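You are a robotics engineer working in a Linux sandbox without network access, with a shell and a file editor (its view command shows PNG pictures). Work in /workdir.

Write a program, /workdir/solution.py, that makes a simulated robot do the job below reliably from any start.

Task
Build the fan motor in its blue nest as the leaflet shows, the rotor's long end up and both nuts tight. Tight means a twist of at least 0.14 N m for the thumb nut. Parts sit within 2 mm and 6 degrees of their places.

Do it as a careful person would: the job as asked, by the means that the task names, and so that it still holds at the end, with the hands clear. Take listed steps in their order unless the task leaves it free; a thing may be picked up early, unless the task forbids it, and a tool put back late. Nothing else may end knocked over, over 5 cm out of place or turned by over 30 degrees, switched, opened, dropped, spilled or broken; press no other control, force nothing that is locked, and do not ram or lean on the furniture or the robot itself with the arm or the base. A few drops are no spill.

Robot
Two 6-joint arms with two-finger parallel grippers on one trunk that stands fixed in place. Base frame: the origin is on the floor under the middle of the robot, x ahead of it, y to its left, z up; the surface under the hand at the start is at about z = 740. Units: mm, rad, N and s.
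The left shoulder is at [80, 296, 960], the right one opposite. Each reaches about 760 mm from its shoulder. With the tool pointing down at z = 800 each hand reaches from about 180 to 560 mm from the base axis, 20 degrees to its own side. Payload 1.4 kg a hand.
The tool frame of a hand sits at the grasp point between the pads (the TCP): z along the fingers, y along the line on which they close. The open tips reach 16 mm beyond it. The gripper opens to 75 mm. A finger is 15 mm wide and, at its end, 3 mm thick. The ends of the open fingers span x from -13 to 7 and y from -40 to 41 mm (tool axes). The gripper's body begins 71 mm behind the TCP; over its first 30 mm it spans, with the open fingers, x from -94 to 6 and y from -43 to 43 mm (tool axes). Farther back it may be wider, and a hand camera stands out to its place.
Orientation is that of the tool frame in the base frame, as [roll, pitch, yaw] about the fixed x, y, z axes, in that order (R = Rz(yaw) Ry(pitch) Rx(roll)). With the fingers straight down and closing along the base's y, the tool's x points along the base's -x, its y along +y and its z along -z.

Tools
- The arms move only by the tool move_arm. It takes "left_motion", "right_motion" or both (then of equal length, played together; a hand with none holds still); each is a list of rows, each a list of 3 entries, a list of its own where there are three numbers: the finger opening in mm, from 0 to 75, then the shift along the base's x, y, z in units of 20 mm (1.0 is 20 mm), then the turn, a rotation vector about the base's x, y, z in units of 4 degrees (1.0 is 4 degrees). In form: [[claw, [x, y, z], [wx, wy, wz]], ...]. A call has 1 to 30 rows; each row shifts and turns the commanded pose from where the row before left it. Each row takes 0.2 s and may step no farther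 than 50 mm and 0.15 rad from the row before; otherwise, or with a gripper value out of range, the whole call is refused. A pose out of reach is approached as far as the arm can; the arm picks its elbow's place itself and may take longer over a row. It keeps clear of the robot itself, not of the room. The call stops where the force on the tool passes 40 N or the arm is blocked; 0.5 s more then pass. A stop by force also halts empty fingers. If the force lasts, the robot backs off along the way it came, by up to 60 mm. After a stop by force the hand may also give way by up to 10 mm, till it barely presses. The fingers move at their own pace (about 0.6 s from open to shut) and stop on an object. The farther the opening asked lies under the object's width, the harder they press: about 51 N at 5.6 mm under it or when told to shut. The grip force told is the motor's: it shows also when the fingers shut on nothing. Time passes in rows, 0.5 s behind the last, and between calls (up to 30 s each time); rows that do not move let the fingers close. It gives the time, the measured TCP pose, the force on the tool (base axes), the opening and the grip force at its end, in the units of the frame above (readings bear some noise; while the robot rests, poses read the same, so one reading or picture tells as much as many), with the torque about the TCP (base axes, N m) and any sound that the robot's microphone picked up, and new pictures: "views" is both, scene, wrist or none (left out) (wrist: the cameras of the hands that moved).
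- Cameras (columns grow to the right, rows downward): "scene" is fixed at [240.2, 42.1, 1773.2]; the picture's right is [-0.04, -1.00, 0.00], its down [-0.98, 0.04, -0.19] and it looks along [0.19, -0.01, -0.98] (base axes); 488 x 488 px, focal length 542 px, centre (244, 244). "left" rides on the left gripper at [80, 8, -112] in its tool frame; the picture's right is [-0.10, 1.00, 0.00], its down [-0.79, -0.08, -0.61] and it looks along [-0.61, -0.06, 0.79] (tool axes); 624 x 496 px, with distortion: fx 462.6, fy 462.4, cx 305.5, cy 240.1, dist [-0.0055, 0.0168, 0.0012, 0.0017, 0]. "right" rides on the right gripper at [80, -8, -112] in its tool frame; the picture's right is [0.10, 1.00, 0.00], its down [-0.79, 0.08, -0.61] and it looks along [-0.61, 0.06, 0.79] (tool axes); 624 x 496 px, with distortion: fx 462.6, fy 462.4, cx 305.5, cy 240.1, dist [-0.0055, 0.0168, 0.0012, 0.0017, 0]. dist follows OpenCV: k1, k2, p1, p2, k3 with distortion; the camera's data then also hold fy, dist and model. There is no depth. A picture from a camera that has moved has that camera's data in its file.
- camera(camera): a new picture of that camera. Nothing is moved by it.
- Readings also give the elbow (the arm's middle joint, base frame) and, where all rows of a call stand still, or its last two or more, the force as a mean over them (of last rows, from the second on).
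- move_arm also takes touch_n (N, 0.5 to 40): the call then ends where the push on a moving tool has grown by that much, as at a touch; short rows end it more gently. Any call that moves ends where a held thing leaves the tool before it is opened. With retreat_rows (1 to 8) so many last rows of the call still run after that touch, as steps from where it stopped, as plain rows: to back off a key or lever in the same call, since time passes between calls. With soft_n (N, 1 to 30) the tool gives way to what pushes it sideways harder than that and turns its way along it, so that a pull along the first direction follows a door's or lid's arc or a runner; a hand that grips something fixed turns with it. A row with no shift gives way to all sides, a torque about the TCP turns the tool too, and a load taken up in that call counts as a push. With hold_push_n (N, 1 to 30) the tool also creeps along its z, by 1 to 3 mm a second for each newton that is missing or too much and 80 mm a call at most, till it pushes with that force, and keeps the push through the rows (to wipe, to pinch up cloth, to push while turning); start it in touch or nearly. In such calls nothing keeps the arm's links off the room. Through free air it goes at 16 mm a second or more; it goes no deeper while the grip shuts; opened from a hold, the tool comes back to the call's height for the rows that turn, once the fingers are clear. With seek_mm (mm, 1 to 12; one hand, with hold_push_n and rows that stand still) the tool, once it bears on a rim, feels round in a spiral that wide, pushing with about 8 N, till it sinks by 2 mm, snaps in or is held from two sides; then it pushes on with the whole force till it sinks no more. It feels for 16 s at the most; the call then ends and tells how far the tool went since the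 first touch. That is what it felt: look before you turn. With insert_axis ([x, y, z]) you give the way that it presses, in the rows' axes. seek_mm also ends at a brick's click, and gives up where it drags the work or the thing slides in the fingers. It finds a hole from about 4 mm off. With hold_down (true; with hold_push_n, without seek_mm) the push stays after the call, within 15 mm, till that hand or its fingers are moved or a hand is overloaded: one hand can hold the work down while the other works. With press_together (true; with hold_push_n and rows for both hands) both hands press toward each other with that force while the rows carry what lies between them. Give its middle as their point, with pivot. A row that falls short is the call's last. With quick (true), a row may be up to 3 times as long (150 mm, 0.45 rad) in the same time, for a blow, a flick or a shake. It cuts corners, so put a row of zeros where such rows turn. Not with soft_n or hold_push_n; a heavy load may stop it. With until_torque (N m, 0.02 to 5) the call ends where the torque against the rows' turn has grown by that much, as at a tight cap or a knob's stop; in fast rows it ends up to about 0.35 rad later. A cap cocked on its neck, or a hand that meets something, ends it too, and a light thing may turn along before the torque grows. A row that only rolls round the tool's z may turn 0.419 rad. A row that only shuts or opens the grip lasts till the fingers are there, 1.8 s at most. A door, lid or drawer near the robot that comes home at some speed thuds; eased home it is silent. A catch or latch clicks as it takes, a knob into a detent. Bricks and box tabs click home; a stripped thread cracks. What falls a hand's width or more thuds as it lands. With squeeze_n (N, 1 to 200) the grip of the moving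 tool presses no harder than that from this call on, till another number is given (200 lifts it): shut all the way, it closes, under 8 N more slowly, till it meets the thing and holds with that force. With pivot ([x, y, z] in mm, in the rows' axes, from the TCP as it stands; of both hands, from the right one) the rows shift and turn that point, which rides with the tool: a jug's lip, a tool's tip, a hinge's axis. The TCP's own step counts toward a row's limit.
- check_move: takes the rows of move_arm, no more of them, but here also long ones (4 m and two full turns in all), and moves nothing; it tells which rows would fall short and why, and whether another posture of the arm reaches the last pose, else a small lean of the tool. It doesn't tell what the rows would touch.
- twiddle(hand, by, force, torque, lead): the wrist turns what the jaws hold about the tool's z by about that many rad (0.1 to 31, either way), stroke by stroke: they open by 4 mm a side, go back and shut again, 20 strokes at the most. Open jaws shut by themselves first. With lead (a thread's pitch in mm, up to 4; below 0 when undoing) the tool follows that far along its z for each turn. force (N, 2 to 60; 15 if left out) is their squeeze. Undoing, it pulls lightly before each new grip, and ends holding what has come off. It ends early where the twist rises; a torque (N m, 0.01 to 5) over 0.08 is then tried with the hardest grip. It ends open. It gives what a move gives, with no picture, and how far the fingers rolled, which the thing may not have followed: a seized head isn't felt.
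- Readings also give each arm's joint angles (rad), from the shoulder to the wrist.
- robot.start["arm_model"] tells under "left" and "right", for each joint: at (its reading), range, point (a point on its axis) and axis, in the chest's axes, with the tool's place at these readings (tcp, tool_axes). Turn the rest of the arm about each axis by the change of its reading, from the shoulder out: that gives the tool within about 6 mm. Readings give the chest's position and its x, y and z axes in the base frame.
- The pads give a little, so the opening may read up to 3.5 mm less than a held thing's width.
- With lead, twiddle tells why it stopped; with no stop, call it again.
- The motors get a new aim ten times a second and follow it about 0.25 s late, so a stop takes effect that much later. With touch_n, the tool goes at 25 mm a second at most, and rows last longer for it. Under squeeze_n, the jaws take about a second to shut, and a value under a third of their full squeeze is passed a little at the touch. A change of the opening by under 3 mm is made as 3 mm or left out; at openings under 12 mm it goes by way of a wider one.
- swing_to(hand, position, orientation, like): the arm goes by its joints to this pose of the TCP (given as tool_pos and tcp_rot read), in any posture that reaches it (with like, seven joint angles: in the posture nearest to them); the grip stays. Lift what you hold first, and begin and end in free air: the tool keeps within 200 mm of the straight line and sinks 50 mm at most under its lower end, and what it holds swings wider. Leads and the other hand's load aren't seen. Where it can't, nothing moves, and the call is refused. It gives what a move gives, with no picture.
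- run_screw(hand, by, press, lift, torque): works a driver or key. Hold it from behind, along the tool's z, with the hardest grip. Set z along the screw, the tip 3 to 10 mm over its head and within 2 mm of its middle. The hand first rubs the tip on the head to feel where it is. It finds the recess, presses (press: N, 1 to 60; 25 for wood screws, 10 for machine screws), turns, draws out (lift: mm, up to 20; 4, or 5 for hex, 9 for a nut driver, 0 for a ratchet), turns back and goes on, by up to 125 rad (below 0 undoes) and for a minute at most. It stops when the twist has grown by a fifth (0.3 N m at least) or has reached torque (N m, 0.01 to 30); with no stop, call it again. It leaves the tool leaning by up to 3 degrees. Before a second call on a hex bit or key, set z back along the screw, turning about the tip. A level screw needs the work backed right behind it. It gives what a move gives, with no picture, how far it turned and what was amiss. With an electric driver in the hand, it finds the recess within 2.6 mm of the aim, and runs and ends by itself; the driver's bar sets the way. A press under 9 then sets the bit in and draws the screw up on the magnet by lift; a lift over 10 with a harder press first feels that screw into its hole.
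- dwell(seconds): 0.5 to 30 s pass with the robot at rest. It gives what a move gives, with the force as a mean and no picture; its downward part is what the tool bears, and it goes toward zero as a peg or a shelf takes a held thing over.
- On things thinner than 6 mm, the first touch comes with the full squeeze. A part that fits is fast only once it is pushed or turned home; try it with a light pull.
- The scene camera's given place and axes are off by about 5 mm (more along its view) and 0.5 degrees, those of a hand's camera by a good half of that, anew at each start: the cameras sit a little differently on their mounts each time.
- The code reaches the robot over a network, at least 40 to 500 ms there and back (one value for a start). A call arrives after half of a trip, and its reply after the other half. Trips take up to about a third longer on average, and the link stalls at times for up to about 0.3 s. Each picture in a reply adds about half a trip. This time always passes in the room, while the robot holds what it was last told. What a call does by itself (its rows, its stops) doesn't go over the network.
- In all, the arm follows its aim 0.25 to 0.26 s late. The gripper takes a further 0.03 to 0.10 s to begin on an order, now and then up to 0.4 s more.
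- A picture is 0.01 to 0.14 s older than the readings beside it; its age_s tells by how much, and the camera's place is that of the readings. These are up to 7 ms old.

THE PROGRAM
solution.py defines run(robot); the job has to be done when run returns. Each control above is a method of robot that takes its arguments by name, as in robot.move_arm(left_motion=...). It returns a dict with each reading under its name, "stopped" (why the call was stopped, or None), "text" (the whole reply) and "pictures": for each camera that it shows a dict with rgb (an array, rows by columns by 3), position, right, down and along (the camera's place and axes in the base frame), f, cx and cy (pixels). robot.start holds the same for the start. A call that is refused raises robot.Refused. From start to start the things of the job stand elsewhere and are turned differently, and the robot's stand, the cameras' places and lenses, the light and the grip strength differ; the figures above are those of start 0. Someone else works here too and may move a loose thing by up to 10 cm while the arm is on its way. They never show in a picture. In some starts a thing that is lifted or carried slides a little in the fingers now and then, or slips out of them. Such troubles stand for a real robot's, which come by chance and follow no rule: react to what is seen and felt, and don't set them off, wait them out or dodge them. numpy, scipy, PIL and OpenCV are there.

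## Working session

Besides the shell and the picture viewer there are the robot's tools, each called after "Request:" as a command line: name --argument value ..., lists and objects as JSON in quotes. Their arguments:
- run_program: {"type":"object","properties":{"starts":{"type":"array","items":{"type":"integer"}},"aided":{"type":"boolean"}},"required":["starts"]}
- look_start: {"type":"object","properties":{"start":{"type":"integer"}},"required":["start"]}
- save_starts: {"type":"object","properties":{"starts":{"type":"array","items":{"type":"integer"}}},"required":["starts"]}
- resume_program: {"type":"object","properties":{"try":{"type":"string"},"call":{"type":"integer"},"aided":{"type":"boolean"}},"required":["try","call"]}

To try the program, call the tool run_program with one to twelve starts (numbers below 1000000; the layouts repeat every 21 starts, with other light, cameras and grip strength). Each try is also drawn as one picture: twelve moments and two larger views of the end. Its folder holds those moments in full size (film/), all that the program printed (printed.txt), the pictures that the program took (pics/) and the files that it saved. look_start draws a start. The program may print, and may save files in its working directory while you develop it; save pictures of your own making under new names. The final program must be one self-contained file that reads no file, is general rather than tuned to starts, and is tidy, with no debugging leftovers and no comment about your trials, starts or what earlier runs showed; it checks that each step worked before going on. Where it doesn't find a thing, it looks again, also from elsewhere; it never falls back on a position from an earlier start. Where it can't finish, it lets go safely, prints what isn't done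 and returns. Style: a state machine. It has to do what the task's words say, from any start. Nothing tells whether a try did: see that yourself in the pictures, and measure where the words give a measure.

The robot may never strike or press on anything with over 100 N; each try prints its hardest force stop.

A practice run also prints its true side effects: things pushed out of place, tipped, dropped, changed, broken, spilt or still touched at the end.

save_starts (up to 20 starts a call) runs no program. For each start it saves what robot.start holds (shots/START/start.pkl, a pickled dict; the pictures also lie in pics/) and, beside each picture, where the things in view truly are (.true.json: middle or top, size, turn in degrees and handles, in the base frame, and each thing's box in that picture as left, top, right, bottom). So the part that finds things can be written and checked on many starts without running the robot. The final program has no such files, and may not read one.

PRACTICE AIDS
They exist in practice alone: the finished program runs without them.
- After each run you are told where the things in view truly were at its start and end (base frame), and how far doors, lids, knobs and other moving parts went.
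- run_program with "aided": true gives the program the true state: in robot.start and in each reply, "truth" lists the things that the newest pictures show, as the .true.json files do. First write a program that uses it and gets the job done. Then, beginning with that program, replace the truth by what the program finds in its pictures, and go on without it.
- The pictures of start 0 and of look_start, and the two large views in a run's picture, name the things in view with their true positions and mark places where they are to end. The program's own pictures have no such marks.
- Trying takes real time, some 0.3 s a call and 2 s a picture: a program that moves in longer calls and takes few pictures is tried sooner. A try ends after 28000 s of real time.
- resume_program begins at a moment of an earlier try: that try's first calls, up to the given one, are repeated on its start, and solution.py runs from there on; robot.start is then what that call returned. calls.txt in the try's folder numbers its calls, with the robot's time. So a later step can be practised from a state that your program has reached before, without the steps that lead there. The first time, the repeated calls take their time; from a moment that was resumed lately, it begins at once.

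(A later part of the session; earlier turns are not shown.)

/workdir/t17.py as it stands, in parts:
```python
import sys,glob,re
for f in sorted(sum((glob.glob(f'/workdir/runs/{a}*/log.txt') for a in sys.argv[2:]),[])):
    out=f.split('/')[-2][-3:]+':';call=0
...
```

```bash
cd /workdir && sed -n 318,366p src/z_main.py; cat src/f_survey.py
```

```text
    def in_line(self, height, aside=0.0):
        return self.holding(self.site.seat(self.step, height)[:3, 3] + aside, self.site.stack)

    def look_at_stack(self):
        """High over its first gate, a long part may leave the stack out of the picture."""
        self.site.observe(self.hand, needed=self.offset()[1] < self.step.gates[0] + 22)

    def move_load(self, *heights, aside=0.0, look=True, **options):
        hand = self.hand
        route = [hand.fine(self.in_line(height, aside), hand.load.place[:3, 3]) for height in heights]
        hand.follow(route, look=look, **options)
        if look:
            self.look_at_stack()
        trace(" ->", np.array(heights), (difference(hand.place, self.in_line(0))[3:] / DEG).round(1),  #D
              apply(inverse(self.site.seat(self.step, 0)), hand.load.place[:3, 3]).round(1), hand.push[2] or "")  #D
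        return self.offset()

    def insert(self):
        hand, site, step = self.hand, self.site, self.step
        site.attend(hand)
        self.travel(self.in_line(site.top() + HOVER + 3), look=True)
        self.look_at_stack()
        trace(" hover", self.offset())  #D
        self.descend(step.gates[0] + 3)
        for gate in step.gates:
            self.drive(gate + 3, GENTLE)
            self.pass_gate(gate, step.force if gate == step.gates[-1] else GENTLE)
        self.drive(step.rest, step.force)
        return State.REGRIP if step is LOWER_BEARING else State.RELEASE

    def descend(self, goal):
        """Brings the load down in line through free air, looking on the way."""
        for attempt in range(8):
            height = self.offset()[1]
            if height < goal + max(2, 0.7 * attempt):
                return
            self.move_load(max(height - 28, goal + 7 * (height > goal + 16)), pace=7)
        raise Trouble(f"something holds the {self.step.name} up")

    def pass_gate(self, gate, most):
        """Sets the load on the rim and rubs it into line until it goes in; later tries feel round about."""
        step, hand = self.step, self.hand
        shallow = step.rest > gate - step.through
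        inward = -SLIDE * level(hand.bearing_of(self.site.stack[:3, 3])[0])
        for peck in range(PECKS):
            if self.offset()[1] < gate - step.through:
                return
            aside, tolerance = 0.8 * level(2.4 * peck) * (peck > 1), 0.8 + 0.1 * peck
            if peck:


# ---------------------------------------------------------------------------------------------
# Finding things on the bench by their colours
# ---------------------------------------------------------------------------------------------

CELL = 2.0
GRID_CORNER = np.array([200.0, -640.0])
GRID_SIZE = (310, 660)  # cells along x (columns) and y (rows)


def ramp(values, low, high):
    return np.clip((values - low) / (high - low), 0, 1).astype(np.float32)


def tints(view):
    """For each colour of note, how much each pixel has it; all are judged against the green mat."""
    logs = np.log(view.rgb + 10)
    red, blue, light = logs[..., 0] - logs[..., 1], logs[..., 2] - logs[..., 1], logs.mean(2)
    green = (red < -0.25) & (blue < 0.1)
    if green.sum() < 200:
        raise Trouble("the mat is not in view")
    red, blue, light = (channel - np.median(channel[green]) for channel in (red, blue, light))
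    warm = ramp(red, 0.2, 0.36)
    return {"mat": (1 - warm) * ramp(np.abs(blue), 0.34, 0.2),
            "blue": ramp(blue - 0.4 * red, 0.3, 0.42),
            "grey": warm * ramp(red, 0.85, 0.7) * ramp(blue, -0.1, 0.0) * ramp(light, -0.45, -0.2),
            "alloy": warm * ramp(red, 0.85, 0.7) * ramp(blue, 0.11, 0.16) * ramp(light, -0.45, -0.2),
            "brass": warm * ramp(red, 1.05, 0.9) * ramp(blue, 0.05, -0.1),
            "copper": ramp(red, 0.7, 0.9) * ramp(blue, 0.05, -0.15),
            "red": ramp(red, 0.58, 0.72) * ramp(blue, -0.15, 0.0),
            "dark": ramp(light, -0.25, -0.5)}


def from_above(view, image, height):
    """The image laid out on the grid, right for what lies `height` above the bench."""
    cells = np.array([[CELL, 0, GRID_CORNER[0]], [0, CELL, GRID_CORNER[1]], [0, 0, BENCH + height], [0, 0, 1]])
    lens = np.array([[view.focal[0], 0, view.centre[0]], [0, view.focal[1], view.centre[1]], [0, 0, 1]])
    mapping = lens @ (inverse(view.camera) @ cells)[:3]
    flat = cv2.warpPerspective(image, mapping, GRID_SIZE, flags=cv2.INTER_LINEAR | cv2.WARP_INVERSE_MAP)
    columns, rows = np.meshgrid(*map(np.arange, GRID_SIZE), sparse=True)
    return flat * (mapping[2, 0] * columns + mapping[2, 1] * rows + mapping[2, 2] > 0)


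def on_bench(cells):
    """The places of cells that are given as (column, row)."""
    cells = np.asarray(cells, float)
    return np.concatenate([GRID_CORNER + CELL * cells, np.full_like(cells[..., :1], BENCH)], -1)


def cells_of(points):
    return np.rint((points[:, :2] - GRID_CORNER) / CELL).astype(np.int32)


def blue_patch(view):
    """The rough pose of the nest, up to quarter turns, or None if it does not show whole."""
    blue = (from_above(view, tints(view)["blue"], 12) > 0.5).astype(np.uint8)
    blue = cv2.morphologyEx(cv2.morphologyEx(blue, cv2.MORPH_OPEN, np.ones((2, 2))), cv2.MORPH_CLOSE, np.ones((9, 9)))
    outlines = cv2.findContours(blue, cv2.RETR_EXTERNAL, cv2.CHAIN_APPROX_NONE)[0]
    if not outlines:
        return None
    middle, size, angle = cv2.minAreaRect(max(outlines, key=lambda line: cv2.contourArea(cv2.convexHull(line))))
    whole = 68 < min(size) * CELL and 95 < max(size) * CELL < 190
    return upright(on_bench(middle), angle * DEG) if whole else None


def clear_of_robot(view, body, spheres):
    """1 for the pixels that show neither this gripper nor the other arm."""
    clear = np.ones(view.rgb.shape[:2], np.uint8)
    shape, place = body
    for solid in shape.solids:
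        corners = view.project(apply(place, solid.corners))
        cv2.fillConvexPoly(clear, cv2.convexHull(np.clip(corners, -5000, 5000).astype(np.int32)), 0)
    for *centre, radius in spheres:
        depth = apply(inverse(view.camera), centre)[2]
        if depth > radius:
            cv2.circle(clear, tuple(map(int, view.project(centre))), int(view.focal[0] * radius / depth), 0, -1)
    return cv2.erode(clear, np.ones((9, 9))).astype(np.float32)


def ring_mean(image, inner, outer):
    steps = np.arange(-int(outer / CELL), int(outer / CELL) + 1) * CELL
    radius = np.hypot(*np.meshgrid(steps, steps))
    ring = ((radius >= inner) & (radius <= outer)).astype(np.float32)
    return cv2.filter2D(image, -1, ring / ring.sum(), borderType=cv2.BORDER_CONSTANT)


def likely_places(view, colours, clear, kind):
    """The places on the bench at which the picture has all the signs of a kind, the best first."""
    seen = from_above(view, clear, kind.face)
    score, valid = 0, True
    for colour, inner, outer, share in kind.signs:
        shown = ring_mean(seen, inner, outer)
        mean = ring_mean(from_above(view, colours[colour] * clear, kind.face), inner, outer) / (shown + 1e-3)
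        valid = valid & (mean > share) & (shown > (0.45 if colour == "mat" else 0.75))
        score = score + mean * (0.4 if colour == "mat" else 1)
    score, places = (score * valid).astype(np.float32), []
    while score.max() > 0 and len(places) < 5:
        cell = cv2.minMaxLoc(score)[3]
        places.append(on_bench(cell))
        cv2.circle(score, cell, int(1.5 * kind.radius / CELL), 0, -1)
    return places


class Part:
    """A part on the bench; `merit` tells how well it was seen."""

    def __init__(self, kind, place, merit, charted=None):
        self.kind = kind
        self.place = place
        self.merit = merit
        self.charted = charted or self

    @property
    def foot(self):
        return self.place[:3, 3]

    def grips(self):
        """The part once for each way in which it can be taken."""
        kinds = (LONG_END, FALLEN, CROSSWISE) if self.kind is FALLEN else (self.kind,)
        return [Part(kind, self.place @ self.kind.lie @ inverse(kind.lie), self.merit, self) for kind in kinds]

    def excludes(self, other):
        too_near = np.linalg.norm(other.foot - self.foot) < 0.7 * (self.kind.radius + other.kind.radius) + 4
        return too_near or self.kind.is_stray and other.kind.is_stray


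class Chart:
    """What a round of pictures showed of the bench: the parts, and where else the mat is not bare."""

    CLUTTER_HEIGHT = 22.0
    SPINDLES = Shape([Prism(13, (0, 112)), *(Prism(10, (0, 92), centre) for centre in STUDS)])

    def __init__(self, nest, fixed):
        self.nest = nest
        self.fixed = fixed
        self.parts = []
        self.sights = []
        self.bare = np.zeros(GRID_SIZE[::-1], bool)
        self.room = np.full(GRID_SIZE[::-1], 1000.0)

    def of_kind(self, *kinds):
        return [part for part in self.parts if part.kind in kinds]

    def add(self, view, kinds, body, spheres):
        colours, clear = tints(view), clear_of_robot(view, body, spheres)
        seen = from_above(view, clear, 0) > 0.9
        self.bare |= seen & (from_above(view, colours["mat"], 0) > 0.5)
        self.sights.append((view.eye, seen))
        for kind in kinds:
            for foot in likely_places(view, colours, clear, kind):
                taken = [part.foot for part in self.parts if part.kind.square and part.kind.radius > kind.radius]
                on_stack = hidden(foot[None] + kind.face * UP, view.eye, [(self.SPINDLES, self.nest)])[0]
                if not on_stack and all(np.linalg.norm(foot - other) > 40 for other in [self.nest[:3, 3], *taken]):
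                    self.confirm(view, kind, foot, [body, *self.fixed])
        self.map_clutter()

    def confirm(self, view, kind, foot, others):
        start = view.search(kind.shape, kind.turns(foot), 10 if kind.is_stray else 4, others)[0]
        start[:3, 3] = view.on_level(view.project(start[:3, 3]), BENCH)
        fit = view.fit(kind.shape, start, uncertainty([4, 4, 0.1], [0.1, 0.1, 4 if kind.facets else 0.1]), others)
        if not fit.good(0.68, 50):
            return
        unseen = (400 - fit.count) * (kind is FALLEN)  # with an end hidden, it may lie either way round
        part = Part(kind, fit.place, fit.agreement - (np.linalg.norm(foot - view.eye) + unseen) / 1000)
        rivals = [other for other in self.parts if part.excludes(other)]
        if all(other.merit < part.merit for other in rivals):
            self.parts = [other for other in self.parts if other not in rivals] + [part]

    def map_clutter(self):
        """Finds what covers the mat without being a known thing, and each cell's distance from it."""
        posts = [(self.nest[:3, 3], 72, 18), (self.nest[:3, 3], 42, 103),
                 *((part.foot, part.kind.radius, part.kind.height) for part in self.parts)]
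        ring = np.array([level(angle) for angle in np.arange(0, 2 * math.pi, 0.4)])
        clutter = np.zeros_like(self.bare)
        for eye, seen in self.sights:
            shown = seen.astype(np.uint8)
            for foot, radius, height in posts:
                rim = foot + (radius + 7) * ring
                cast = eye + (rim + height * UP - eye) * (eye[2] - BENCH) / (eye[2] - BENCH - height)
                cv2.fillConvexPoly(shown, cv2.convexHull(cells_of(np.vstack([rim, cast]))), 0)
            clutter |= shown > 0
        clutter = cv2.morphologyEx((clutter & ~self.bare).astype(np.uint8), cv2.MORPH_OPEN, np.ones((4, 4)))
        self.room = cv2.distanceTransform(1 - clutter, cv2.DIST_L2, 3).clip(0, 500) * CELL

    def clearance(self, points, but=None):
        """How far the points keep from everything on the bench outside the nest."""
        columns, rows = np.clip(cells_of(points), 0, np.array(GRID_SIZE) - 1).T
        heights = points[:, 2] - BENCH
        gap = np.maximum(self.room[rows, columns], heights - self.CLUTTER_HEIGHT).min()
        for part in self.parts:
            if part is not but:
                gap = min(gap, part.kind.bounds.distance(points - part.foot))
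        return gap
```

```bash
cd /workdir && sed -n '/^class Load/,$p' src/e_hand.py; cat src/g_site.py; cat x2.py; cat devrun.py
```

```text
class Load:
    """A part between the fingers; its poses are in the tool frame."""

    SNUG = uncertainty([0.5, 0.25, 0.5], [0.3, 0.7, 0.3])
    LOOSE = uncertainty([0.7, 0.5, 4.0], [0.5, 6.0, 0.5])  # along the heading, across it, and up
    SWUNG = uncertainty([4.0, 0.5, 4.0], [0.5, 15.0, 0.5])
    PADS = pose([2, 0, 11])  # a load leans about this point

    def __init__(self, hand, kind, place):
        self.hand = hand
        self.kind = kind
        self.held = self.anchor = inverse(hand.place) @ place
        self.agreement = None

    @property
    def place(self):
        return self.hand.place @ self.held

    @property
    def tilt(self):
        """Of the hand, when the part is upright."""
        return tilt_of(inverse(self.held))

    def regard_as(self, kind):
        """Makes another side of the part its foot."""
        self.held = self.anchor = self.held @ self.kind.lie @ inverse(kind.lie)
        self.kind = kind

    def is_there(self):
        return self.kind.is_held(self.hand.opening)

    def search(self, view, others):
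        """Where the part shows best if it has leant over, and if it has sunk: as (expected, found)."""
        pads, shape = self.hand.place @ self.PADS, self.kind.shape
        leaning = [pads @ tipped([0, 0, 0], lean * DEG) @ inverse(pads) @ self.place for lean in range(-30, 31, 5)]
        yield self.hand.place @ self.anchor, view.search(shape, leaning, 40, others)[0]
        if self.kind is ROTOR:
            sunk = view.search(shape, [shifted(self.place, -depth * UP) for depth in range(8, 36, 3)], 10, others)[0]
            yield sunk, sunk

    def check(self, view, others=(), play=LOOSE):
        """Measures how the part sits in the fingers, since it may have slid."""
        if not self.is_there():
            raise Trouble(f"the {self.kind.name} is not in the fingers")
        tool, shape, others = self.hand.place, self.kind.shape, [self.hand.body(), *others]
        anchor = tool @ self.anchor
        axes = lever(anchor[:3, 3] - (tool @ self.PADS)[:3, 3]) @ np.kron(np.eye(2), turn(UP * heading_of(tool)))
        fit = view.fit(shape, anchor, axes @ self.SNUG @ axes.T, others, start=self.place)
        moved = separation(fit.place, anchor) > 1.2
        if self.agreement is None or moved or fit.agreement < self.agreement - 0.12:
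            tries = [(anchor, fit.place, NARROW), *((*poses, WIDE) for poses in self.search(view, others))]
            loose = max((view.fit(shape, expected, axes @ play @ axes.T, others, start, spreads)
                         for expected, start, spreads in tries), key=lambda found: found.agreement * found.good(0))
            if moved or loose.agreement > fit.agreement + 0.05:
                fit = loose
                trace(" slid", difference(inverse(tool) @ fit.place, self.anchor) * D6, end="")  #D
            if not fit.good(0.45):
                raise Trouble(f"the {self.kind.name} does not sit well in the fingers")
            self.anchor, self.agreement = inverse(tool) @ fit.place, fit.agreement
        trace(f"[h{fit.agreement:.2f}]", end="")  #D
        self.held = inverse(tool) @ fit.place


# ---------------------------------------------------------------------------------------------
# The workplace: what stands where, and which grasps and ways are free
# ---------------------------------------------------------------------------------------------

MAT_REACH = 540.0  # the mat is taken to be free this far to either side of the nest
TRUNK = 152.0  # the robot keeps its hands this far ahead of its middle
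OVER_ALL = 115.0  # higher than any part
HOVER = 16.0  # a part comes straight down from this far over the stack
STACK_PLAY = uncertainty([1.0, 1.0, 0.2], [0.25, 0.25, 1.5])  # of the motor in its nest
HANDY = 440.0  # a hand works best this far from its shoulder
ASIDE = 75 * DEG  # a hand that is swung this far can tilt well both ways
NUT_CLAW = 30.0
CHART_ERROR = 4.0
RELAY_COST = 12.0


class Plan:
    """How a part is to be moved: the hand's tilt and headings, and the `heir` that is to take it over."""

    def __init__(self, cost, hand, part, tilt, take, give=None, heir=None):
        self.cost = cost
        self.hand = hand
        self.part = part
        self.tilt = tilt
        self.take = take
        self.give = give
        self.heir = heir


Strokes = collections.namedtuple("Strokes", "hand tilt headings")


def tilt_cost(tilt):
    return 0.5 * abs(tilt / DEG - 18) + 1.5 * max(0.0, tilt / DEG - 34)


def crowding(gap):
    return 1.2 * max(0.0, 4.5 - gap) ** 2 if gap > -7 else np.inf


def pressing(top, heading, tilt):
    """The tool's pose at which the fingertips bear on either side of `top`."""
    return fingers_at(top, heading, tilt) @ pose([1.5, 0, 0])


def turning(foot, heading, tilt):
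    """The tool's pose for turning a nut, with its rim well within the pads."""
    return fingers_at(foot + 3.5 * UP - 4 * level(heading), heading, tilt)


class Site:
    """The nest, the stack that is built in it, and the chart of the bench round it."""

    def __init__(self, hands, nest):
        self.hands = hands
        self.nest = self.home = self.stack = nest
        self.built = REAR
        self.chart = None
        self.mishaps = []  # the hands and poses at which the present step went wrong

    def bodies(self, stout=False):
        """The nest and the stack; `stout` allows for a stud or the shaft that is right before the lens."""
        rods = [Prism(solid.half[0] + 3, np.add(solid.z, 3), solid.centre)
                for solid in self.built.solids if stout and solid.half[0] < 4]
        return [(NEST, self.nest), (self.built, self.stack)] + [(Shape(rods), self.stack)] * stout

    def other(self, hand):
        return self.hands[hand is self.hands[0]]

    def seat(self, step, height):
        return self.stack @ pose([*step.centre, height])

    def top(self):
        return max(solid.z[1] for solid in self.built.solids)

    # ----- looking

    def attend(self, hand):
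        hand.attend(self.stack, STACK_PLAY)

    def observe(self, hand, cover=(), kept=0.94, needed=True):
        """Corrects the hand's pose, that of the stack and that of the load from one picture."""
        view = hand.view()
        if hand.load:
            hand.load.check(view, self.bodies())
            cover = [*cover, (hand.load.kind.shape, hand.load.place)]
        hand.loosen(self.home, STACK_PLAY, kept)
        hand.track(view, NEST, self.nest, [*cover, (self.built, hand.subject)], 0.78)
        if not hand.track(view, self.built, None, [*cover, (NEST, self.nest)], 0.62) and needed:
            raise Trouble("the motor does not show as expected")
        self.stack = hand.subject
        return view

    # ----- room

    def clearance(self, points, but=None):
        """How far the points keep from all things `but` the charted part by which they are placed."""
        gap = self.chart.clearance(points, but) - CHART_ERROR if self.chart else np.inf
        near = points[np.linalg.norm(points - self.nest[:3, 3] - 50 * UP, axis=1) < 120]
        if len(near):
            to_nest = min(shape.distance(apply(inverse(place), near)) for shape, place in self.bodies())
            gap = min(gap, to_nest - CHART_ERROR * (but is not None))
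        return gap

    def gaps(self, tool, claw, but=None):
        """How far the gripper keeps from things at large, and from the studs and the shaft."""
        rods = self.built.rods()
        local = apply(inverse(tool) @ self.stack, rods[:, :3])
        return (self.clearance(apply(tool, gripper_points(claw)), but),
                min((solid.distance(local) - rods[:, 3]).min() for solid in gripper_shape(claw, 1, 0).solids))

    def strain(self, hand, target, bend=0.7):
        """The cost of a pose: the arm should be well bent, over the mat, clear of the robot and untroubled."""
        joints = hand.reach(target, bend)
        if joints is None:
            return np.inf
        own, other = hand.spheres(joints), self.other(hand).spheres(self.other(hand).joints)
        apart = np.linalg.norm(own[:, None, :3] - other[:, :3], axis=2) - own[:, 3:] - other[:, 3]
        x, y, _, radius = own[-len(HAND_BALLS) - 2:].T
        if apart.min() < 0 or (x - radius).min() < TRUNK or np.abs(y - self.nest[1, 3]).max() > MAT_REACH:
            return np.inf
        alike = [difference(target, place) for tried, place in self.mishaps if tried is hand]
        return (50 * max(0.0, 1.2 - joints[2]) ** 2
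                + sum(10 * math.exp(-16 * step[3:] @ step[3:]) for step in alike if math.hypot(*step[:2]) < 25))

    def route(self, hand, target):
        """Readings for a way up, across and down to `target`, no higher than is needed."""
        points, end = gripper_points(hand.opening)[::3], hand.nearest(target)
        if hand.load:
            points = np.vstack([points, apply(hand.load.held, hand.load.kind.underside())])
        for height in (40, 65, 90, 125, 150, 180):
            ends = [hand.nearest(shifted(place, UP * max(0, BENCH + height - apply(place, points)[:, 2].min())))
                    for place in (hand.place, target)]
            swept = np.vstack([apply(hand.model(joints)[0], points) for joints in np.linspace(*ends, 24)])
            lowest = swept[:, 2].min() - BENCH
            if lowest > OVER_ALL or hand.load and lowest > 25 and self.clearance(swept) > 13:
                break
        return [*ends, end]

    # ----- plans

    def best_heading(self, hand, kind, place, tilt, rise, crowd):
        """The cheapest heading at which to hold a part that is at `place`, as (cost, heading)."""
        foot = place[:3, 3]
        bearing, best = hand.bearing_of(foot)[0], (np.inf, None)
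        if hand.reach(kind.grasp(foot, bearing, tilt)) is None:
            return best
        pitch = kind.facets or 7.5 * DEG
        for swing in sorted(wrap(yaw_of(place) - bearing, pitch) + np.arange(-9, 10) * pitch, key=abs):
            cost, grasp = 0.15 * abs(swing) / DEG, kind.grasp(foot, bearing + swing, tilt)
            if cost >= best[0] or abs(swing) > max(66 * DEG, 0.55 * pitch):
                break
            cost += crowd(grasp)
            if cost < best[0]:
                cost += self.strain(hand, grasp)
            if cost < best[0] and self.strain(hand, shifted(grasp, rise * UP), 0.62) < np.inf:
                best = cost, bearing + swing
        return best

    def taking(self, hand, part, tilt):
        def crowd(grasp):
            under_camera = apply(grasp, CAMERA_BODY[:3])[2] - CAMERA_BODY[3] - BENCH
            return sum(map(crowding, [under_camera - 2, *self.gaps(grasp, part.kind.claw, part.charted)]))

        cost, heading = self.best_heading(hand, part.kind, part.place, tilt, 30, crowd)
        return cost + 3 * RELAY_COST * (part.kind in (FALLEN, CROSSWISE)), heading

    def giving(self, hand, step, tilt):
        kind = step.kind

        def crowd(grasp):
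            gaps = [self.gaps(grasp, claw) for claw in (kind.width - 1, kind.release)]
            if kind is not NUT:
                top = self.seat(step, step.seat + kind.face)[:3, 3]
                gaps.append((np.inf, self.gaps(pressing(top, heading_of(grasp), tilt), step.span)[1] + 1.5))
            return sum(map(crowding, np.min(gaps, axis=0)))

        return self.best_heading(hand, kind, self.seat(step, step.rest), tilt, self.top() + HOVER - step.rest, crowd)

    def plan(self, step, parts, may_relay):
        """The cheapest way to bring one of the parts to its seat; it may have to be set down elsewhere first."""
        ways = [(hand, tilt, tilt_cost(tilt), *self.giving(hand, step, tilt)) for hand in self.hands for tilt in TILTS]
        takes = {(hand, tilt, part): self.taking(hand, part, tilt)
                 for hand in self.hands for part in parts for tilt in part.kind.tilts}
        plans = [Plan(base + giving + takes[hand, tilt, part][0], hand, part, tilt, takes[hand, tilt, part][1], give)
                 for hand, tilt, base, giving, give in ways for part in parts if part.kind is step.kind]
        heir, _, base, giving, _ = min(ways, key=lambda way: way[2] + way[3])
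        (hand, tilt, part), (taking, take) = min(takes.items(), key=lambda item: tilt_cost(item[0][1]) + item[1][0])
        relayed = tilt_cost(tilt) / 2 + taking + base + giving + RELAY_COST * (2 if step.kind is ROTOR else 1)
        if all(may_relay and relayed < plan.cost for plan in plans) and self.free_spot(hand, heir, part, tilt):
            plans.append(Plan(relayed, hand, part, tilt, take, heir=heir))
        return min((plan for plan in plans if plan.cost < np.inf), key=lambda plan: plan.cost, default=None)

    def free_spot(self, hand, heir, part, tilt):
        """A heading and a bare place on the mat where one hand can leave a part for the next."""
        radius = 55 if part.kind in (FALLEN, CROSSWISE) else part.kind.radius
        tilts = (tilt, ON_EDGE.tilts[-1]) if part.kind is ON_EDGE else (tilt,)
        bare = cv2.distanceTransform(self.chart.bare.astype(np.uint8), cv2.DIST_L2, 3) * CELL
        spots = np.array(list(itertools.product(range(300, 600, 20), range(-400, 440, 20), [BENCH])))
        spots = spots[bare[tuple(cells_of(spots).T[::-1])] > radius + 25]
        spots = [spot for spot in spots if hand.bearing_of(spot)[1] < HANDY + 4 * max(-18, tilt / DEG)]
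        spots.sort(key=lambda spot: sum(abs(arm.bearing_of(spot)[1] - HANDY) for arm in (hand, heir))
                   + 0.15 * np.linalg.norm(spot - part.foot))

        def is_free(grasp):
            return (self.clearance(apply(grasp, WRIST[None])) > 85
                    and min(self.gaps(grasp, part.kind.claw, part.charted)) > 8 and self.strain(hand, grasp) < np.inf)

        for spot, swing in itertools.product(spots[:120], [0] if tilt > -25 * DEG else [ASIDE, -ASIDE]):
            heading = hand.bearing_of(spot)[0] + swing
            if (self.clearance(spot[None]) > radius + 35
                    and all(is_free(part.kind.grasp(spot, heading, lean)) for lean in tilts)):
                return heading, spot
        return None

    def way_to_press(self, top, span):
        """The hand, the heading and the tilt at which fingertips `span` apart pass the studs best."""
        def cost(way):
            hand, heading, tilt = way
            tool = pressing(top, heading, tilt)
            return (tilt_cost(tilt) + crowding(self.gaps(tool, span)[1] - 4)
                    + self.strain(hand, tool) + self.strain(hand, shifted(tool, self.top() * UP), 0.62))

        return min(((hand, hand.bearing_of(top)[0] + swing * DEG, tilt)
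                    for hand in self.hands for swing in range(-60, 61, 10) for tilt in TILTS), key=cost)

    def strokes(self, step):
        """The hand, its tilt and the headings, first to last, for turning a nut on its stud."""
        foot, best = self.seat(step, step.seat)[:3, 3], (np.inf, None)
        for hand, tilt in itertools.product(self.hands, TILTS):
            headings = hand.bearing_of(foot)[0] + np.arange(66, -67, -6) * DEG
            strains = {}
            for heading in headings:
                grasp = turning(foot, heading, tilt)
                roomy = min(*self.gaps(grasp, NUT.width), *self.gaps(grasp, NUT_CLAW)) > 3
                strains[heading] = self.strain(hand, grasp) if roomy else np.inf
            for is_free, run in itertools.groupby(headings, key=lambda heading: strains[heading] < np.inf):
                run = list(run)
                cost = tilt_cost(tilt) + 500 / len(run) + np.mean([strains[heading] for heading in run])
                if is_free and len(run) > 6 and cost < best[0]:
                    best = cost, Strokes(hand, tilt, run)
        return best[1]
Job.run_down=lambda job: State.NEXT_STEP
STEPS[5].seat=STEPS[6].seat=74.6


# ---- development harness
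import pickle,time,os,io,sys
np.set_printoptions(precision=2,suppress=True,linewidth=250)
D6=np.array([1,1,1,1/DEG,1/DEG,1/DEG])
_log=None
ALLK=(*KINDS,LONG_END,FALLEN,CROSSWISE,OVERTURNED,ON_EDGE)
def trace(*a,**k):
    global _log
    if _log is None: _log=open('log.txt','w')
    print(*a,**k,file=_log,flush=True)
_rec=None
def record(what,h,**k):
    global _rec
    if _rec is None: _rec=open('rec.pkl','wb')
    if 'fit' in k:
        f=k.pop('fit');k.update(place=f.place,information=f.information,agreement=f.agreement,step=f.step,loose=bool(f.slopes[0,36]),errors=h.errors.copy())
    r=h.reply
    pickle.dump(dict(what=what,n=h.robot.n,hand=h.name,joints=h.joints,slack=h.slack,weight=h.weight,push=h.push,aim=h.aim,command=h.command,read=h.read,tool=h.place,lag=h.lag.values.copy(),
        force=r[h.name+'_ft_force'],torque=r[h.name+'_torque'],opening=h.opening,time=r.get('time_s'),text=r.get('text'),**k),_rec);_rec.flush()
class Counter:
    """Counts calls and pictures, keeps the last truth."""
    def __init__(s,robot,n=0):
        s.robot=robot;s.Refused=robot.Refused;s.start=robot.start;s.n=n;s.pics=0;s.time=0;s.truth=robot.start.get('truth');s.t0=time.time()
    def __getattr__(s,name):
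        if name.startswith('__'): raise AttributeError(name)
        def call(**kw):
            r=getattr(s.robot,name)(**kw);s.n+=1;s.pics+=len(r.get('pictures') or {});s.time=r.get('time_s',s.time)
            if r.get('pictures') and r.get('truth'): s.truth=r['truth']
            odd=[l for l in r['text'].split('\n') if not l.startswith(('left','right','chest','time_s','picture','/')) or 'reach' in l]
            if odd: trace('  {',s.n,' | '.join(odd)[:300],'}')
            return r
        return call
class _P(pickle.Pickler):
    def persistent_id(s,o):
        if isinstance(o,Counter): return 'robot'
        if isinstance(o,type) and globals().get(o.__name__) is o: return 'g:'+o.__name__
        if isinstance(o,State): return 's:'+o.name
        if isinstance(o,Kind): return 'k:%d'%ALLK.index(o)
        if isinstance(o,Step): return 't:%d'%STEPS.index(o)
        if isinstance(o,dict) and 'rgb' in o: return 'none'
def _load(f,robot):
    class U(pickle.Unpickler):
        def persistent_load(s,p):
            if p=='robot': return robot
            if p=='none': return None
            k,v=p.split(':');return {'g':lambda:globals()[v],'s':lambda:State[v],'k':lambda:ALLK[int(v)],'t':lambda:STEPS[int(v)]}[k]()
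    return U(open(f,'rb')).load()
def upgrade(job):
    if job.site and not hasattr(job.site,'mishaps'): job.site.mishaps=[]
    for p in (job.site.chart.parts if job.site and job.site.chart else [])+([job.plan.part] if job.plan else []):
        if not hasattr(p,'charted'): p.charted=p
    for h in job.hands:
        if len(h.lag.doubt)==15: h.lag.doubt=np.pad(h.lag.doubt,(0,3))
    return job
def enter(job,state):
    r=job.robot
    trace(f'\n== {state.name} {job.steps[0].name if job.steps else ""} call {r.n} pics {r.pics} t {r.time} real {time.time()-r.t0:.0f}')
    if state in (State.NEXT_STEP,State.RECOVER,State.FINISH) and r.truth: trace('  truth',[(t['name'][:9],*t['centre'][:2],t['foot_top_z'][0]-740,t.get('tilt')) for t in r.truth if 'leaflet' not in t['name']])
    if KEEP and state not in (State.FIND_NEST,State.CALIBRATE):
        ch=job.site.chart if job.site else None
        if ch: ch.sights=[];ch.room=ch.room.astype(np.float16)
        import gzip
        with gzip.open(f'state_{r.n}_{state.name}.pkl','wb',1) as f: _P(f).dump((job,state))
KEEP=True
def run(robot):
    if RESUME:
        import gzip,glob
        f=glob.glob(f'/workdir/runs/{RESUME[0]}/state_{RESUME[1]}_{RESUME[2]}.pkl')[0];open('/tmp/_s%d.pkl'%os.getpid(),'wb').write(gzip.open(f).read())
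        rb=Counter(robot,RESUME[1]);job,state=_load('/tmp/_s%d.pkl'%os.getpid(),rb)
        for h in job.hands: h.reply={**h.reply,'pictures':None}
        upgrade(job).run(state)
    else: Job(Counter(robot)).run()
```

```bash
cd /workdir && grep -H "TROUBLE" runs/0[5-8]*/log.txt | grep -i "not in the fingers\|left the\|slid in" | awk -F: '{print $1, $2}' | sed 's#/log.txt##' | sort | uniq -c | head -70; cat x13.py; cat t17.py
```

```text
      1 runs/050_start110 TROUBLE PICK the stator is not in the fingers
      1 runs/050_start93 TROUBLE INSERT stopped in row 4 (left hand)
      1 runs/050_start93 TROUBLE INSERT stopped in row 6 (left hand)
      1 runs/057_start102 TROUBLE PICK stopped in row 5 (right hand)
      1 runs/058_start114 TROUBLE CHECK stopped in row 3 (left hand)
      1 runs/058_start115 TROUBLE CHECK stopped in row 3 (left hand)
      1 runs/058_start115 TROUBLE INSERT stopped in row 6 (left hand)
      1 runs/058_start120 TROUBLE PICK stopped in row 5 (left hand)
      1 runs/059_start115 TROUBLE RAISE_ROTOR stopped in row 10 (left hand)
      3 runs/061_start115 TROUBLE RAISE_ROTOR stopped in row 1 (left hand)
      1 runs/061_start115 TROUBLE RAISE_ROTOR stopped in row 1 (right hand)
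      1 runs/065_start29 TROUBLE RAISE_ROTOR stopped in row 5 (right hand)
      1 runs/066_start33 TROUBLE RAISE_ROTOR stopped in row 25 (right hand)
      1 runs/070_start132 TROUBLE CHECK stopped in row 4 (left hand)
      3 runs/071_start139 TROUBLE INSERT stopped in row 5 (right hand)
      1 runs/072_start144 TROUBLE PICK the rotor has slid in the fingers
      1 runs/074_start149 TROUBLE INSERT stopped in row 5 (left hand)
      1 runs/074_start149 TROUBLE INSERT stopped in row 7 (left hand)
      1 runs/082_start127 TROUBLE RAISE_ROTOR stopped in row 9 (left hand)
      1 runs/087_start185 TROUBLE INSERT stopped in row 4 (left hand)
      1 runs/087_start189 TROUBLE INSERT stopped in row 5 (left hand)
      1 runs/087_start189 TROUBLE INSERT stopped in row 6 (left hand)
      1 runs/087_start195 TROUBLE INSERT stopped in row 6 (right hand)
# overturns the bracket by two reverse quarter turns, to practise righting it
import random
_init=Job.__init__
def init(self,robot):
    _init(self,robot);self.steps=[STEPS[4]]+list(STEPS[:4])+list(STEPS[5:]);self.flips=0
Job.__init__=init
_EDGE2=Stray("tipped bracket", bracket_shape(), tipped([-18, 0, 29], 90*DEG), TILTS[-3:], height=58,radius=39, face=29, signs=[],width=58, release=74, hold=26, behind=0, weight=0.5, facets=360 * DEG)
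ALLK=ALLK+(_EDGE2,)
_grips=Part.grips
def grips(self):
    if PHASE[0]==0 and self.kind is ON_EDGE: return [Part(_EDGE2,upright(self.foot,yaw_of(self.place)+math.pi),self.merit,self)]
    return _grips(self)
Part.grips=grips
PHASE=[0]
QUARTER_TURNS.update({BRACKET:_EDGE2,_EDGE2:OVERTURNED});BRACKET.tilts=TILTS[-3:]
_plan=Site.plan
def plan(self,step,parts,may_relay):
    if parts[0].kind is OVERTURNED and PHASE[0]==0: PHASE[0]=1;del QUARTER_TURNS[BRACKET];BRACKET.tilts=TILTS;print('overturned',end=' ')
    if PHASE[0]==0:
        (c,take),h,t=min(((self.taking(h,parts[0],t),h,t) for h in self.hands for t in TILTS[-2:]),key=lambda x:x[0][0])
        return Plan(c,h,parts[0],t,take,heir=h) if c<np.inf else None
    return _plan(self,step,parts,may_relay)
Site.plan=plan
_fs=Site.free_spot
def fs(self,hand,heir,part,tilt):
    return _fs(self,hand,heir,Part(ON_EDGE,part.place,0) if part.kind is _EDGE2 else Part(BRACKET,part.place,0) if PHASE[0]==0 else part,tilt)
Site.free_spot=fs
def _insert(self):
    print('righted at call',self.robot.n);self.plan.give=self.plan.take;self.stand(self.plan.part.foot);return State.END
Job.insert=_insert
_rc=Job.recover
def _rec_(self):
    print('<<%d %s>>'%(self.robot.n,self.trouble[:50]),end=' ');return _rc(self)
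Job.recover=_rec_
TROUBLES=2
import sys,glob,re
for f in sorted(sum((glob.glob(f'/workdir/runs/{a}*/log.txt') for a in sys.argv[2:]),[])):
    out=f.split('/')[-2][-3:]+':';call=0
    for l in open(f):
        m=re.match(r'== (\w+) .* call (\d+)',l)
        if m: call=m[2]
        if l.startswith('  chart'):
            import numpy as np
            out+='\n  @%s '%call+' '.join(p[0][:4]+str([float(x) if x%1 else int(x) for x in p[1:]]).replace(' ','') for p in eval(l[8:]) if sys.argv[1] in p[0])
        m=re.match(r'  plan (\w)\w+ (\S+) \[.*?\] \[\s*(\S+)\s+(\S+).*\] \S+ (\d+)',l)
        if m: out+=f' {m[1]} c{float(m[2]):.0f} t{m[3]} h{float(m[4]):.0f} w{m[5]}';first=1
        m=re.search(r'see (\S+)',l)
        if m and first: out+=' see'+m[1];first=0
        m=re.search(r'stood \[(.*)\]',l)
        if m: out+=' stood'+str([round(float(x)) for x in m[1].split()[2:5]]).replace(' ','')
        if l.startswith('TROUBLE'): out+=' <<'+l[8:45].strip()+'>>'
        if re.search(r'\{ \d+ ',l) and not re.search(r'taken|hardest at \d+ N \}',l): out+='{'+l.split('{')[1][:60].strip()+'}'
    print(out)
```

```bash
cd /workdir && cat src/c_view.py; sed -n '/^class Shape/,$p' src/a_geom.py
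```

```text
# ---------------------------------------------------------------------------------------------
# Pictures, and fitting shapes to them
# ---------------------------------------------------------------------------------------------

# How far (pixels) a fit looks for edges, round by round.
NARROW = (4, 3, 2, 1.5, 1, 0.8, 0.8)
WIDE = (8, 6, 6, 4, 4, 3, 2, 1.5, 1, 0.8, 0.8)


class Fit:
    """A pose found in a picture, with its information matrix and the share of edges that agree."""

    def __init__(self, place, information, agreement, count):
        self.place = place
        self.information = information
        self.agreement = agreement
        self.count = count

    def good(self, agreement=0.55, count=25):
        return self.agreement >= agreement and self.count >= count


class View:
    """An undistorted picture and the pose of its camera (x right, y down, z along)."""

    def __init__(self, picture):
        self.focal = np.array([picture["f"], picture.get("fy", picture["f"])], float)
        self.centre = np.array([picture["cx"], picture["cy"]], float)
        rgb = np.ascontiguousarray(picture["rgb"]).astype(np.float32)
        self.size = np.array(rgb.shape[1::-1])
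        if picture.get("dist") is not None:
            matrix = np.diag([*self.focal, 1.0])
            matrix[:2, 2] = self.centre
            maps = cv2.initUndistortRectifyMap(matrix, np.array(picture["dist"], float), None, matrix,
                                               tuple(map(int, self.size)), cv2.CV_32FC1)
            rgb = cv2.remap(rgb, *maps, cv2.INTER_CUBIC, borderMode=cv2.BORDER_REPLICATE)
        self.rgb = np.clip(rgb, 0, 255)
        smooth = cv2.GaussianBlur(self.rgb, (0, 0), 0.7)
        self.slope = [cv2.Scharr(smooth, cv2.CV_32F, *axis) / 32 for axis in ((1, 0), (0, 1))]
        self.level = cv2.GaussianBlur(self.rgb.mean(2), (0, 0), 4) + 25
        axes = np.array([picture["right"], picture["down"], picture["along"]], float).T
        self.camera = pose(picture["position"], Rotation.from_matrix(axes).as_matrix())

    @property
    def eye(self):
        return self.camera[:3, 3]

    def project(self, points):
        local = apply(inverse(self.camera), points)
        return local[..., :2] / np.maximum(local[..., 2:], 1) * self.focal + self.centre

    def inside(self, pixels, border=3):
        return ((pixels > border) & (pixels < self.size - 1 - border)).all(-1)

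    def rays(self, pixels):
        flat = (np.asarray(pixels, float) - self.centre) / self.focal
        return np.concatenate([flat, np.ones_like(flat[..., :1])], -1) @ self.camera[:3, :3].T

    def on_level(self, pixels, z):
        ray = self.rays(pixels)
        return self.eye + ray * (z - self.eye[2]) / np.minimum(ray[..., 2:], -1e-3)

    def read(self, image, pixels):
        pixels = np.asarray(pixels, np.float32)
        return cv2.remap(image, pixels[..., 0], pixels[..., 1], cv2.INTER_LINEAR)

    def edges(self, shape, place, others=()):
        """The visible edge samples: places in the shape's frame, normals in the picture, colours."""
        rows = shape.edges(apply(inverse(place), self.eye))
        rows = rows[self.inside(self.project(apply(place, rows[:, :3])))]
        rows = rows[~hidden(apply(place, rows[:, :3] + 0.15 * rows[:, 6:9]), self.eye, [(shape, place), *others])]
        pixels = self.project(apply(place, rows[:, :3]))
        along = self.project(apply(place, rows[:, :3] + 0.1 * rows[:, 3:6])) - pixels
        out = self.project(apply(place, rows[:, :3] + 0.1 * rows[:, 6:9])) - pixels
        normals = unit(along[:, ::-1] * [1, -1])
        return rows[:, :3], normals * np.sign((normals * out).sum(1, keepdims=True) + 1e-12), rows[:, 9:]

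    def strength(self, pixels, normals, colours):
        """How well an edge of the given kind shows at each pixel (samples by candidates), 0 to 1."""
        slope = sum(self.read(self.slope[k], pixels) * normals[:, k, None, None] for k in (0, 1))
        signed = np.maximum((slope * colours[:, None]).sum(2), 0)
        free = ~colours.any(1, keepdims=True)
        contrast = np.where(free, np.linalg.norm(slope, axis=2), signed) / (self.read(self.level, pixels) + 1e-3)
        return contrast ** 2 / (contrast ** 2 + 0.035 ** 2), contrast

    def best_shift(self, shape, place, reach, others=(), pitch=2.0):
        """The shift in the picture at which the shape's edges show best, and their mean strength."""
        local, normals, colours = self.edges(shape, place, others)
        if len(local) < 10:
            return np.zeros(2), 0.0
        keep = slice(None, None, max(1, len(local) // 120))
        steps = np.arange(-reach, reach + 0.1, pitch)
        shifts = np.stack(np.meshgrid(steps, steps), -1).reshape(-1, 2)
        pixels = self.project(apply(place, local[keep]))[:, None] + shifts
        score = self.strength(pixels, normals[keep], colours[keep])[0].mean(0)
        return shifts[score.argmax()], float(score.max())

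    def locate(self, shape, place, reach, others=()):
        """The pose shifted across the line of sight to where the shape shows best, and how well."""
        middle = apply(place, shape.samples[:, :3].mean(0))
        shift, score = self.best_shift(shape, place, reach, others, max(1.0, reach / 22))
        before, after = unit(self.rays(self.project(middle) + [[0, 0], shift]))
        return shifted(place, (after - before) * np.linalg.norm(middle - self.eye)), score

    def search(self, shape, places, reach, others=()):
        """The best of several guessed poses, each shifted to where the shape shows best."""
        return max((self.locate(shape, place, reach, others) for place in places), key=lambda found: found[1])

    def match(self, pixels, normals, colours, spread):
        """For each sample, the offset along its normal to the likeliest edge, and a weight."""
        steps = np.arange(-2.5 * spread - 1.5, 2.5 * spread + 1.6, 0.5)
        strength, contrast = self.strength(pixels[:, None] + normals[:, None] * steps[:, None], normals, colours)
        before, middle, after = contrast[:, :-2], contrast[:, 1:-1], contrast[:, 2:]
        peak = (middle >= before) & (middle > after)
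        offsets = steps[1:-1] + 0.25 * (before - after) / np.minimum(before - 2 * middle + after, -1e-9) * peak
        weights = peak * strength[:, 1:-1] * np.exp(-0.5 * (offsets / spread) ** 2)
        best = (np.arange(len(pixels)), weights.argmax(1))
        return offsets[best], weights[best]

    def fit(self, shape, prior, covariance, others=(), start=None, spreads=NARROW):
        """Refines the shape's pose on its edges; `covariance` is that of a nudge of `prior`."""
        place = prior if start is None else start
        stiffness = np.linalg.inv(covariance)
        sampled = None
        for spread in spreads:
            if sampled is None or separation(place, sampled) > 1:
                sampled = place
                local, normals, colours = self.edges(shape, place, others)
            if len(local) < 8:
                return Fit(prior, np.zeros((6, 6)), 0.0, 0)
            points = apply(place, local)
            pixels = self.project(points)
            offsets, weights = self.match(pixels, normals, colours, spread)
            pull = np.stack([((self.project(points + 0.01 * axis) - pixels) * normals).sum(1) / 0.01
                             for axis in np.eye(3)], 1)
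            jacobian = np.hstack([pull, np.cross(points - place[:3, 3], pull)])
            scale = weights / (0.5 + 0.5 * spread) ** 2 / 2
            information = jacobian.T @ (jacobian * scale[:, None])
            step = np.linalg.solve(information + stiffness,
                                   jacobian.T @ (scale * offsets) + stiffness @ difference(prior, place))
            place = nudged(place, step)
        return Fit(place, information, float((weights > 0.25).mean()), len(local))


def uncertainty(shift, angle):
    """A covariance from spreads of the shift (mm) and of the turn (degrees), each one or three."""
    return np.diag(np.r_[np.ones(3) * shift, np.ones(3) * angle * DEG] ** 2)
class Shape:
    """A rigid thing. Each edge sample has a place, a tangent, an outward way and a colour change."""

    def __init__(self, solids=()):
        self.solids = list(solids)
        self.samples = np.zeros((0, 12))
        self.flanks = np.zeros((0, 7))

    def add(self, places, tangents, outward, colour):
        columns = [np.broadcast_to(c, np.shape(places)) for c in (places, tangents, outward, colour)]
        self.samples = np.vstack([self.samples, np.hstack(columns)])

    def joined(self, other, shift=(0, 0, 0)):
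        """This shape with another one, whose origin lies at `shift`."""
        both = Shape(self.solids + [solid.moved(shift) for solid in other.solids])
        both.samples = np.vstack([self.samples, other.samples + np.r_[shift, np.zeros(9)]])
        both.flanks = np.vstack([self.flanks, other.flanks + np.r_[shift, np.zeros(4)]])
        return both

    def distance(self, points):
        return min(solid.distance(points).min() for solid in self.solids)

    def rods(self):
        """Balls (x, y, z, radius) that fill the thin upright solids, such as studs."""
        return np.array([[*solid.centre, z, solid.half[0]] for solid in self.solids if solid.half[0] < 4
                         for z in np.arange(solid.z[1] - 1, solid.z[0], -3)]).reshape(-1, 4)

    def line(self, start, end, outward, colour=ANY, pitch=2.5):
        start, end = np.array(start, float), np.array(end, float)
        count = max(2, int(np.linalg.norm(end - start) / pitch))
        along = (np.arange(count)[:, None] + 0.5) / count
        self.add(start + along * (end - start), unit(end - start), outward, colour)

    def circle(self, radius, z, colour=ANY, centre=(0, 0), outward=(1, 0), pitch=1.6, arc=(0, 360)):
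        """`outward` is (radial, upward)."""
        count = max(4, int((arc[1] - arc[0]) * DEG * radius / pitch))
        angle = (arc[0] + (np.arange(count) + 0.5) / count * (arc[1] - arc[0])) * DEG
        radial = np.c_[np.cos(angle), np.sin(angle), np.zeros(count)]
        self.add(radius * radial + [*centre, z], np.cross(UP, radial),
                 outward[0] * radial + outward[1] * UP, colour)

    def outline(self, half, z, colour=ANY, outward=(1, 0), corner=0.0, trim=1.0):
        half = np.ones(2) * half
        for quarter, (sx, sy) in enumerate([(1, 1), (-1, 1), (-1, -1), (1, -1)]):
            normal = np.array([[1, 0, 0], [0, 1, 0], [-1, 0, 0], [0, -1, 0]][quarter], float)
            middle = normal * [*half, 0] + UP * z
            span = np.cross(UP, normal) * (half[1 - quarter % 2] - (corner or trim))
            self.line(middle - span, middle + span, outward[0] * normal + outward[1] * UP, colour)
            if corner:
                self.circle(corner, z, colour, (half - corner) * [sx, sy], outward,
                            arc=(90 * quarter, 90 * quarter + 90))

    def flank(self, radius, z, colour=ANY, centre=(0, 0), pitch=2.0):
        """The two sides of a cylinder; where they lie depends on the point of view."""
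        count = max(1, int((z[1] - z[0]) / pitch))
        heights = z[0] + (np.arange(count) + 0.5) / count * (z[1] - z[0])
        self.flanks = np.vstack([self.flanks, [[*centre, h, radius, *colour] for h in heights]])

    def edges(self, eye):
        axis, radius = self.flanks[:, :3], self.flanks[:, 3:4]
        toward = (eye - axis) * [1, 1, 0]
        cosine = np.minimum(radius / np.linalg.norm(toward + 1e-9, axis=1, keepdims=True), 1)
        rows = [self.samples]
        for side in (1, -1):
            radial = unit(toward) * cosine + side * np.cross(UP, unit(toward)) * np.sqrt(1 - cosine ** 2)
            rows.append(np.hstack([axis + radius * radial, np.broadcast_to(UP, axis.shape),
                                   radial, self.flanks[:, 4:]]))
        return np.vstack(rows)


class Laid(Shape):
    """A shape that rests in another pose than upright."""

    def __init__(self, shape, place):
        super().__init__([self])
        self.shape = shape
        self.place = place
        self.samples = self.carried(shape.samples)

    def carried(self, rows):
        turned = rows[:, 3:9] @ np.kron(np.eye(2), self.place[:3, :3].T)
        return np.hstack([apply(self.place, rows[:, :3]), turned, rows[:, 9:]])

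    def edges(self, eye):
        return self.carried(self.shape.edges(apply(inverse(self.place), eye)))

    def hides(self, points, eye):
        return hidden(points, eye, [(self.shape, self.place)])


def hidden(points, eye, bodies):
    """Which points lie behind one of the bodies, given as (shape, pose)."""
    points = points + 0.5 * unit(eye - points)
    behind = np.zeros(len(points), bool)
    for shape, place in bodies:
        back = inverse(place)
        local, local_eye = apply(back, points), apply(back, eye)
        for solid in shape.solids[::-1]:
            behind[~behind] = solid.hides(local[~behind], local_eye)
    return behind
```

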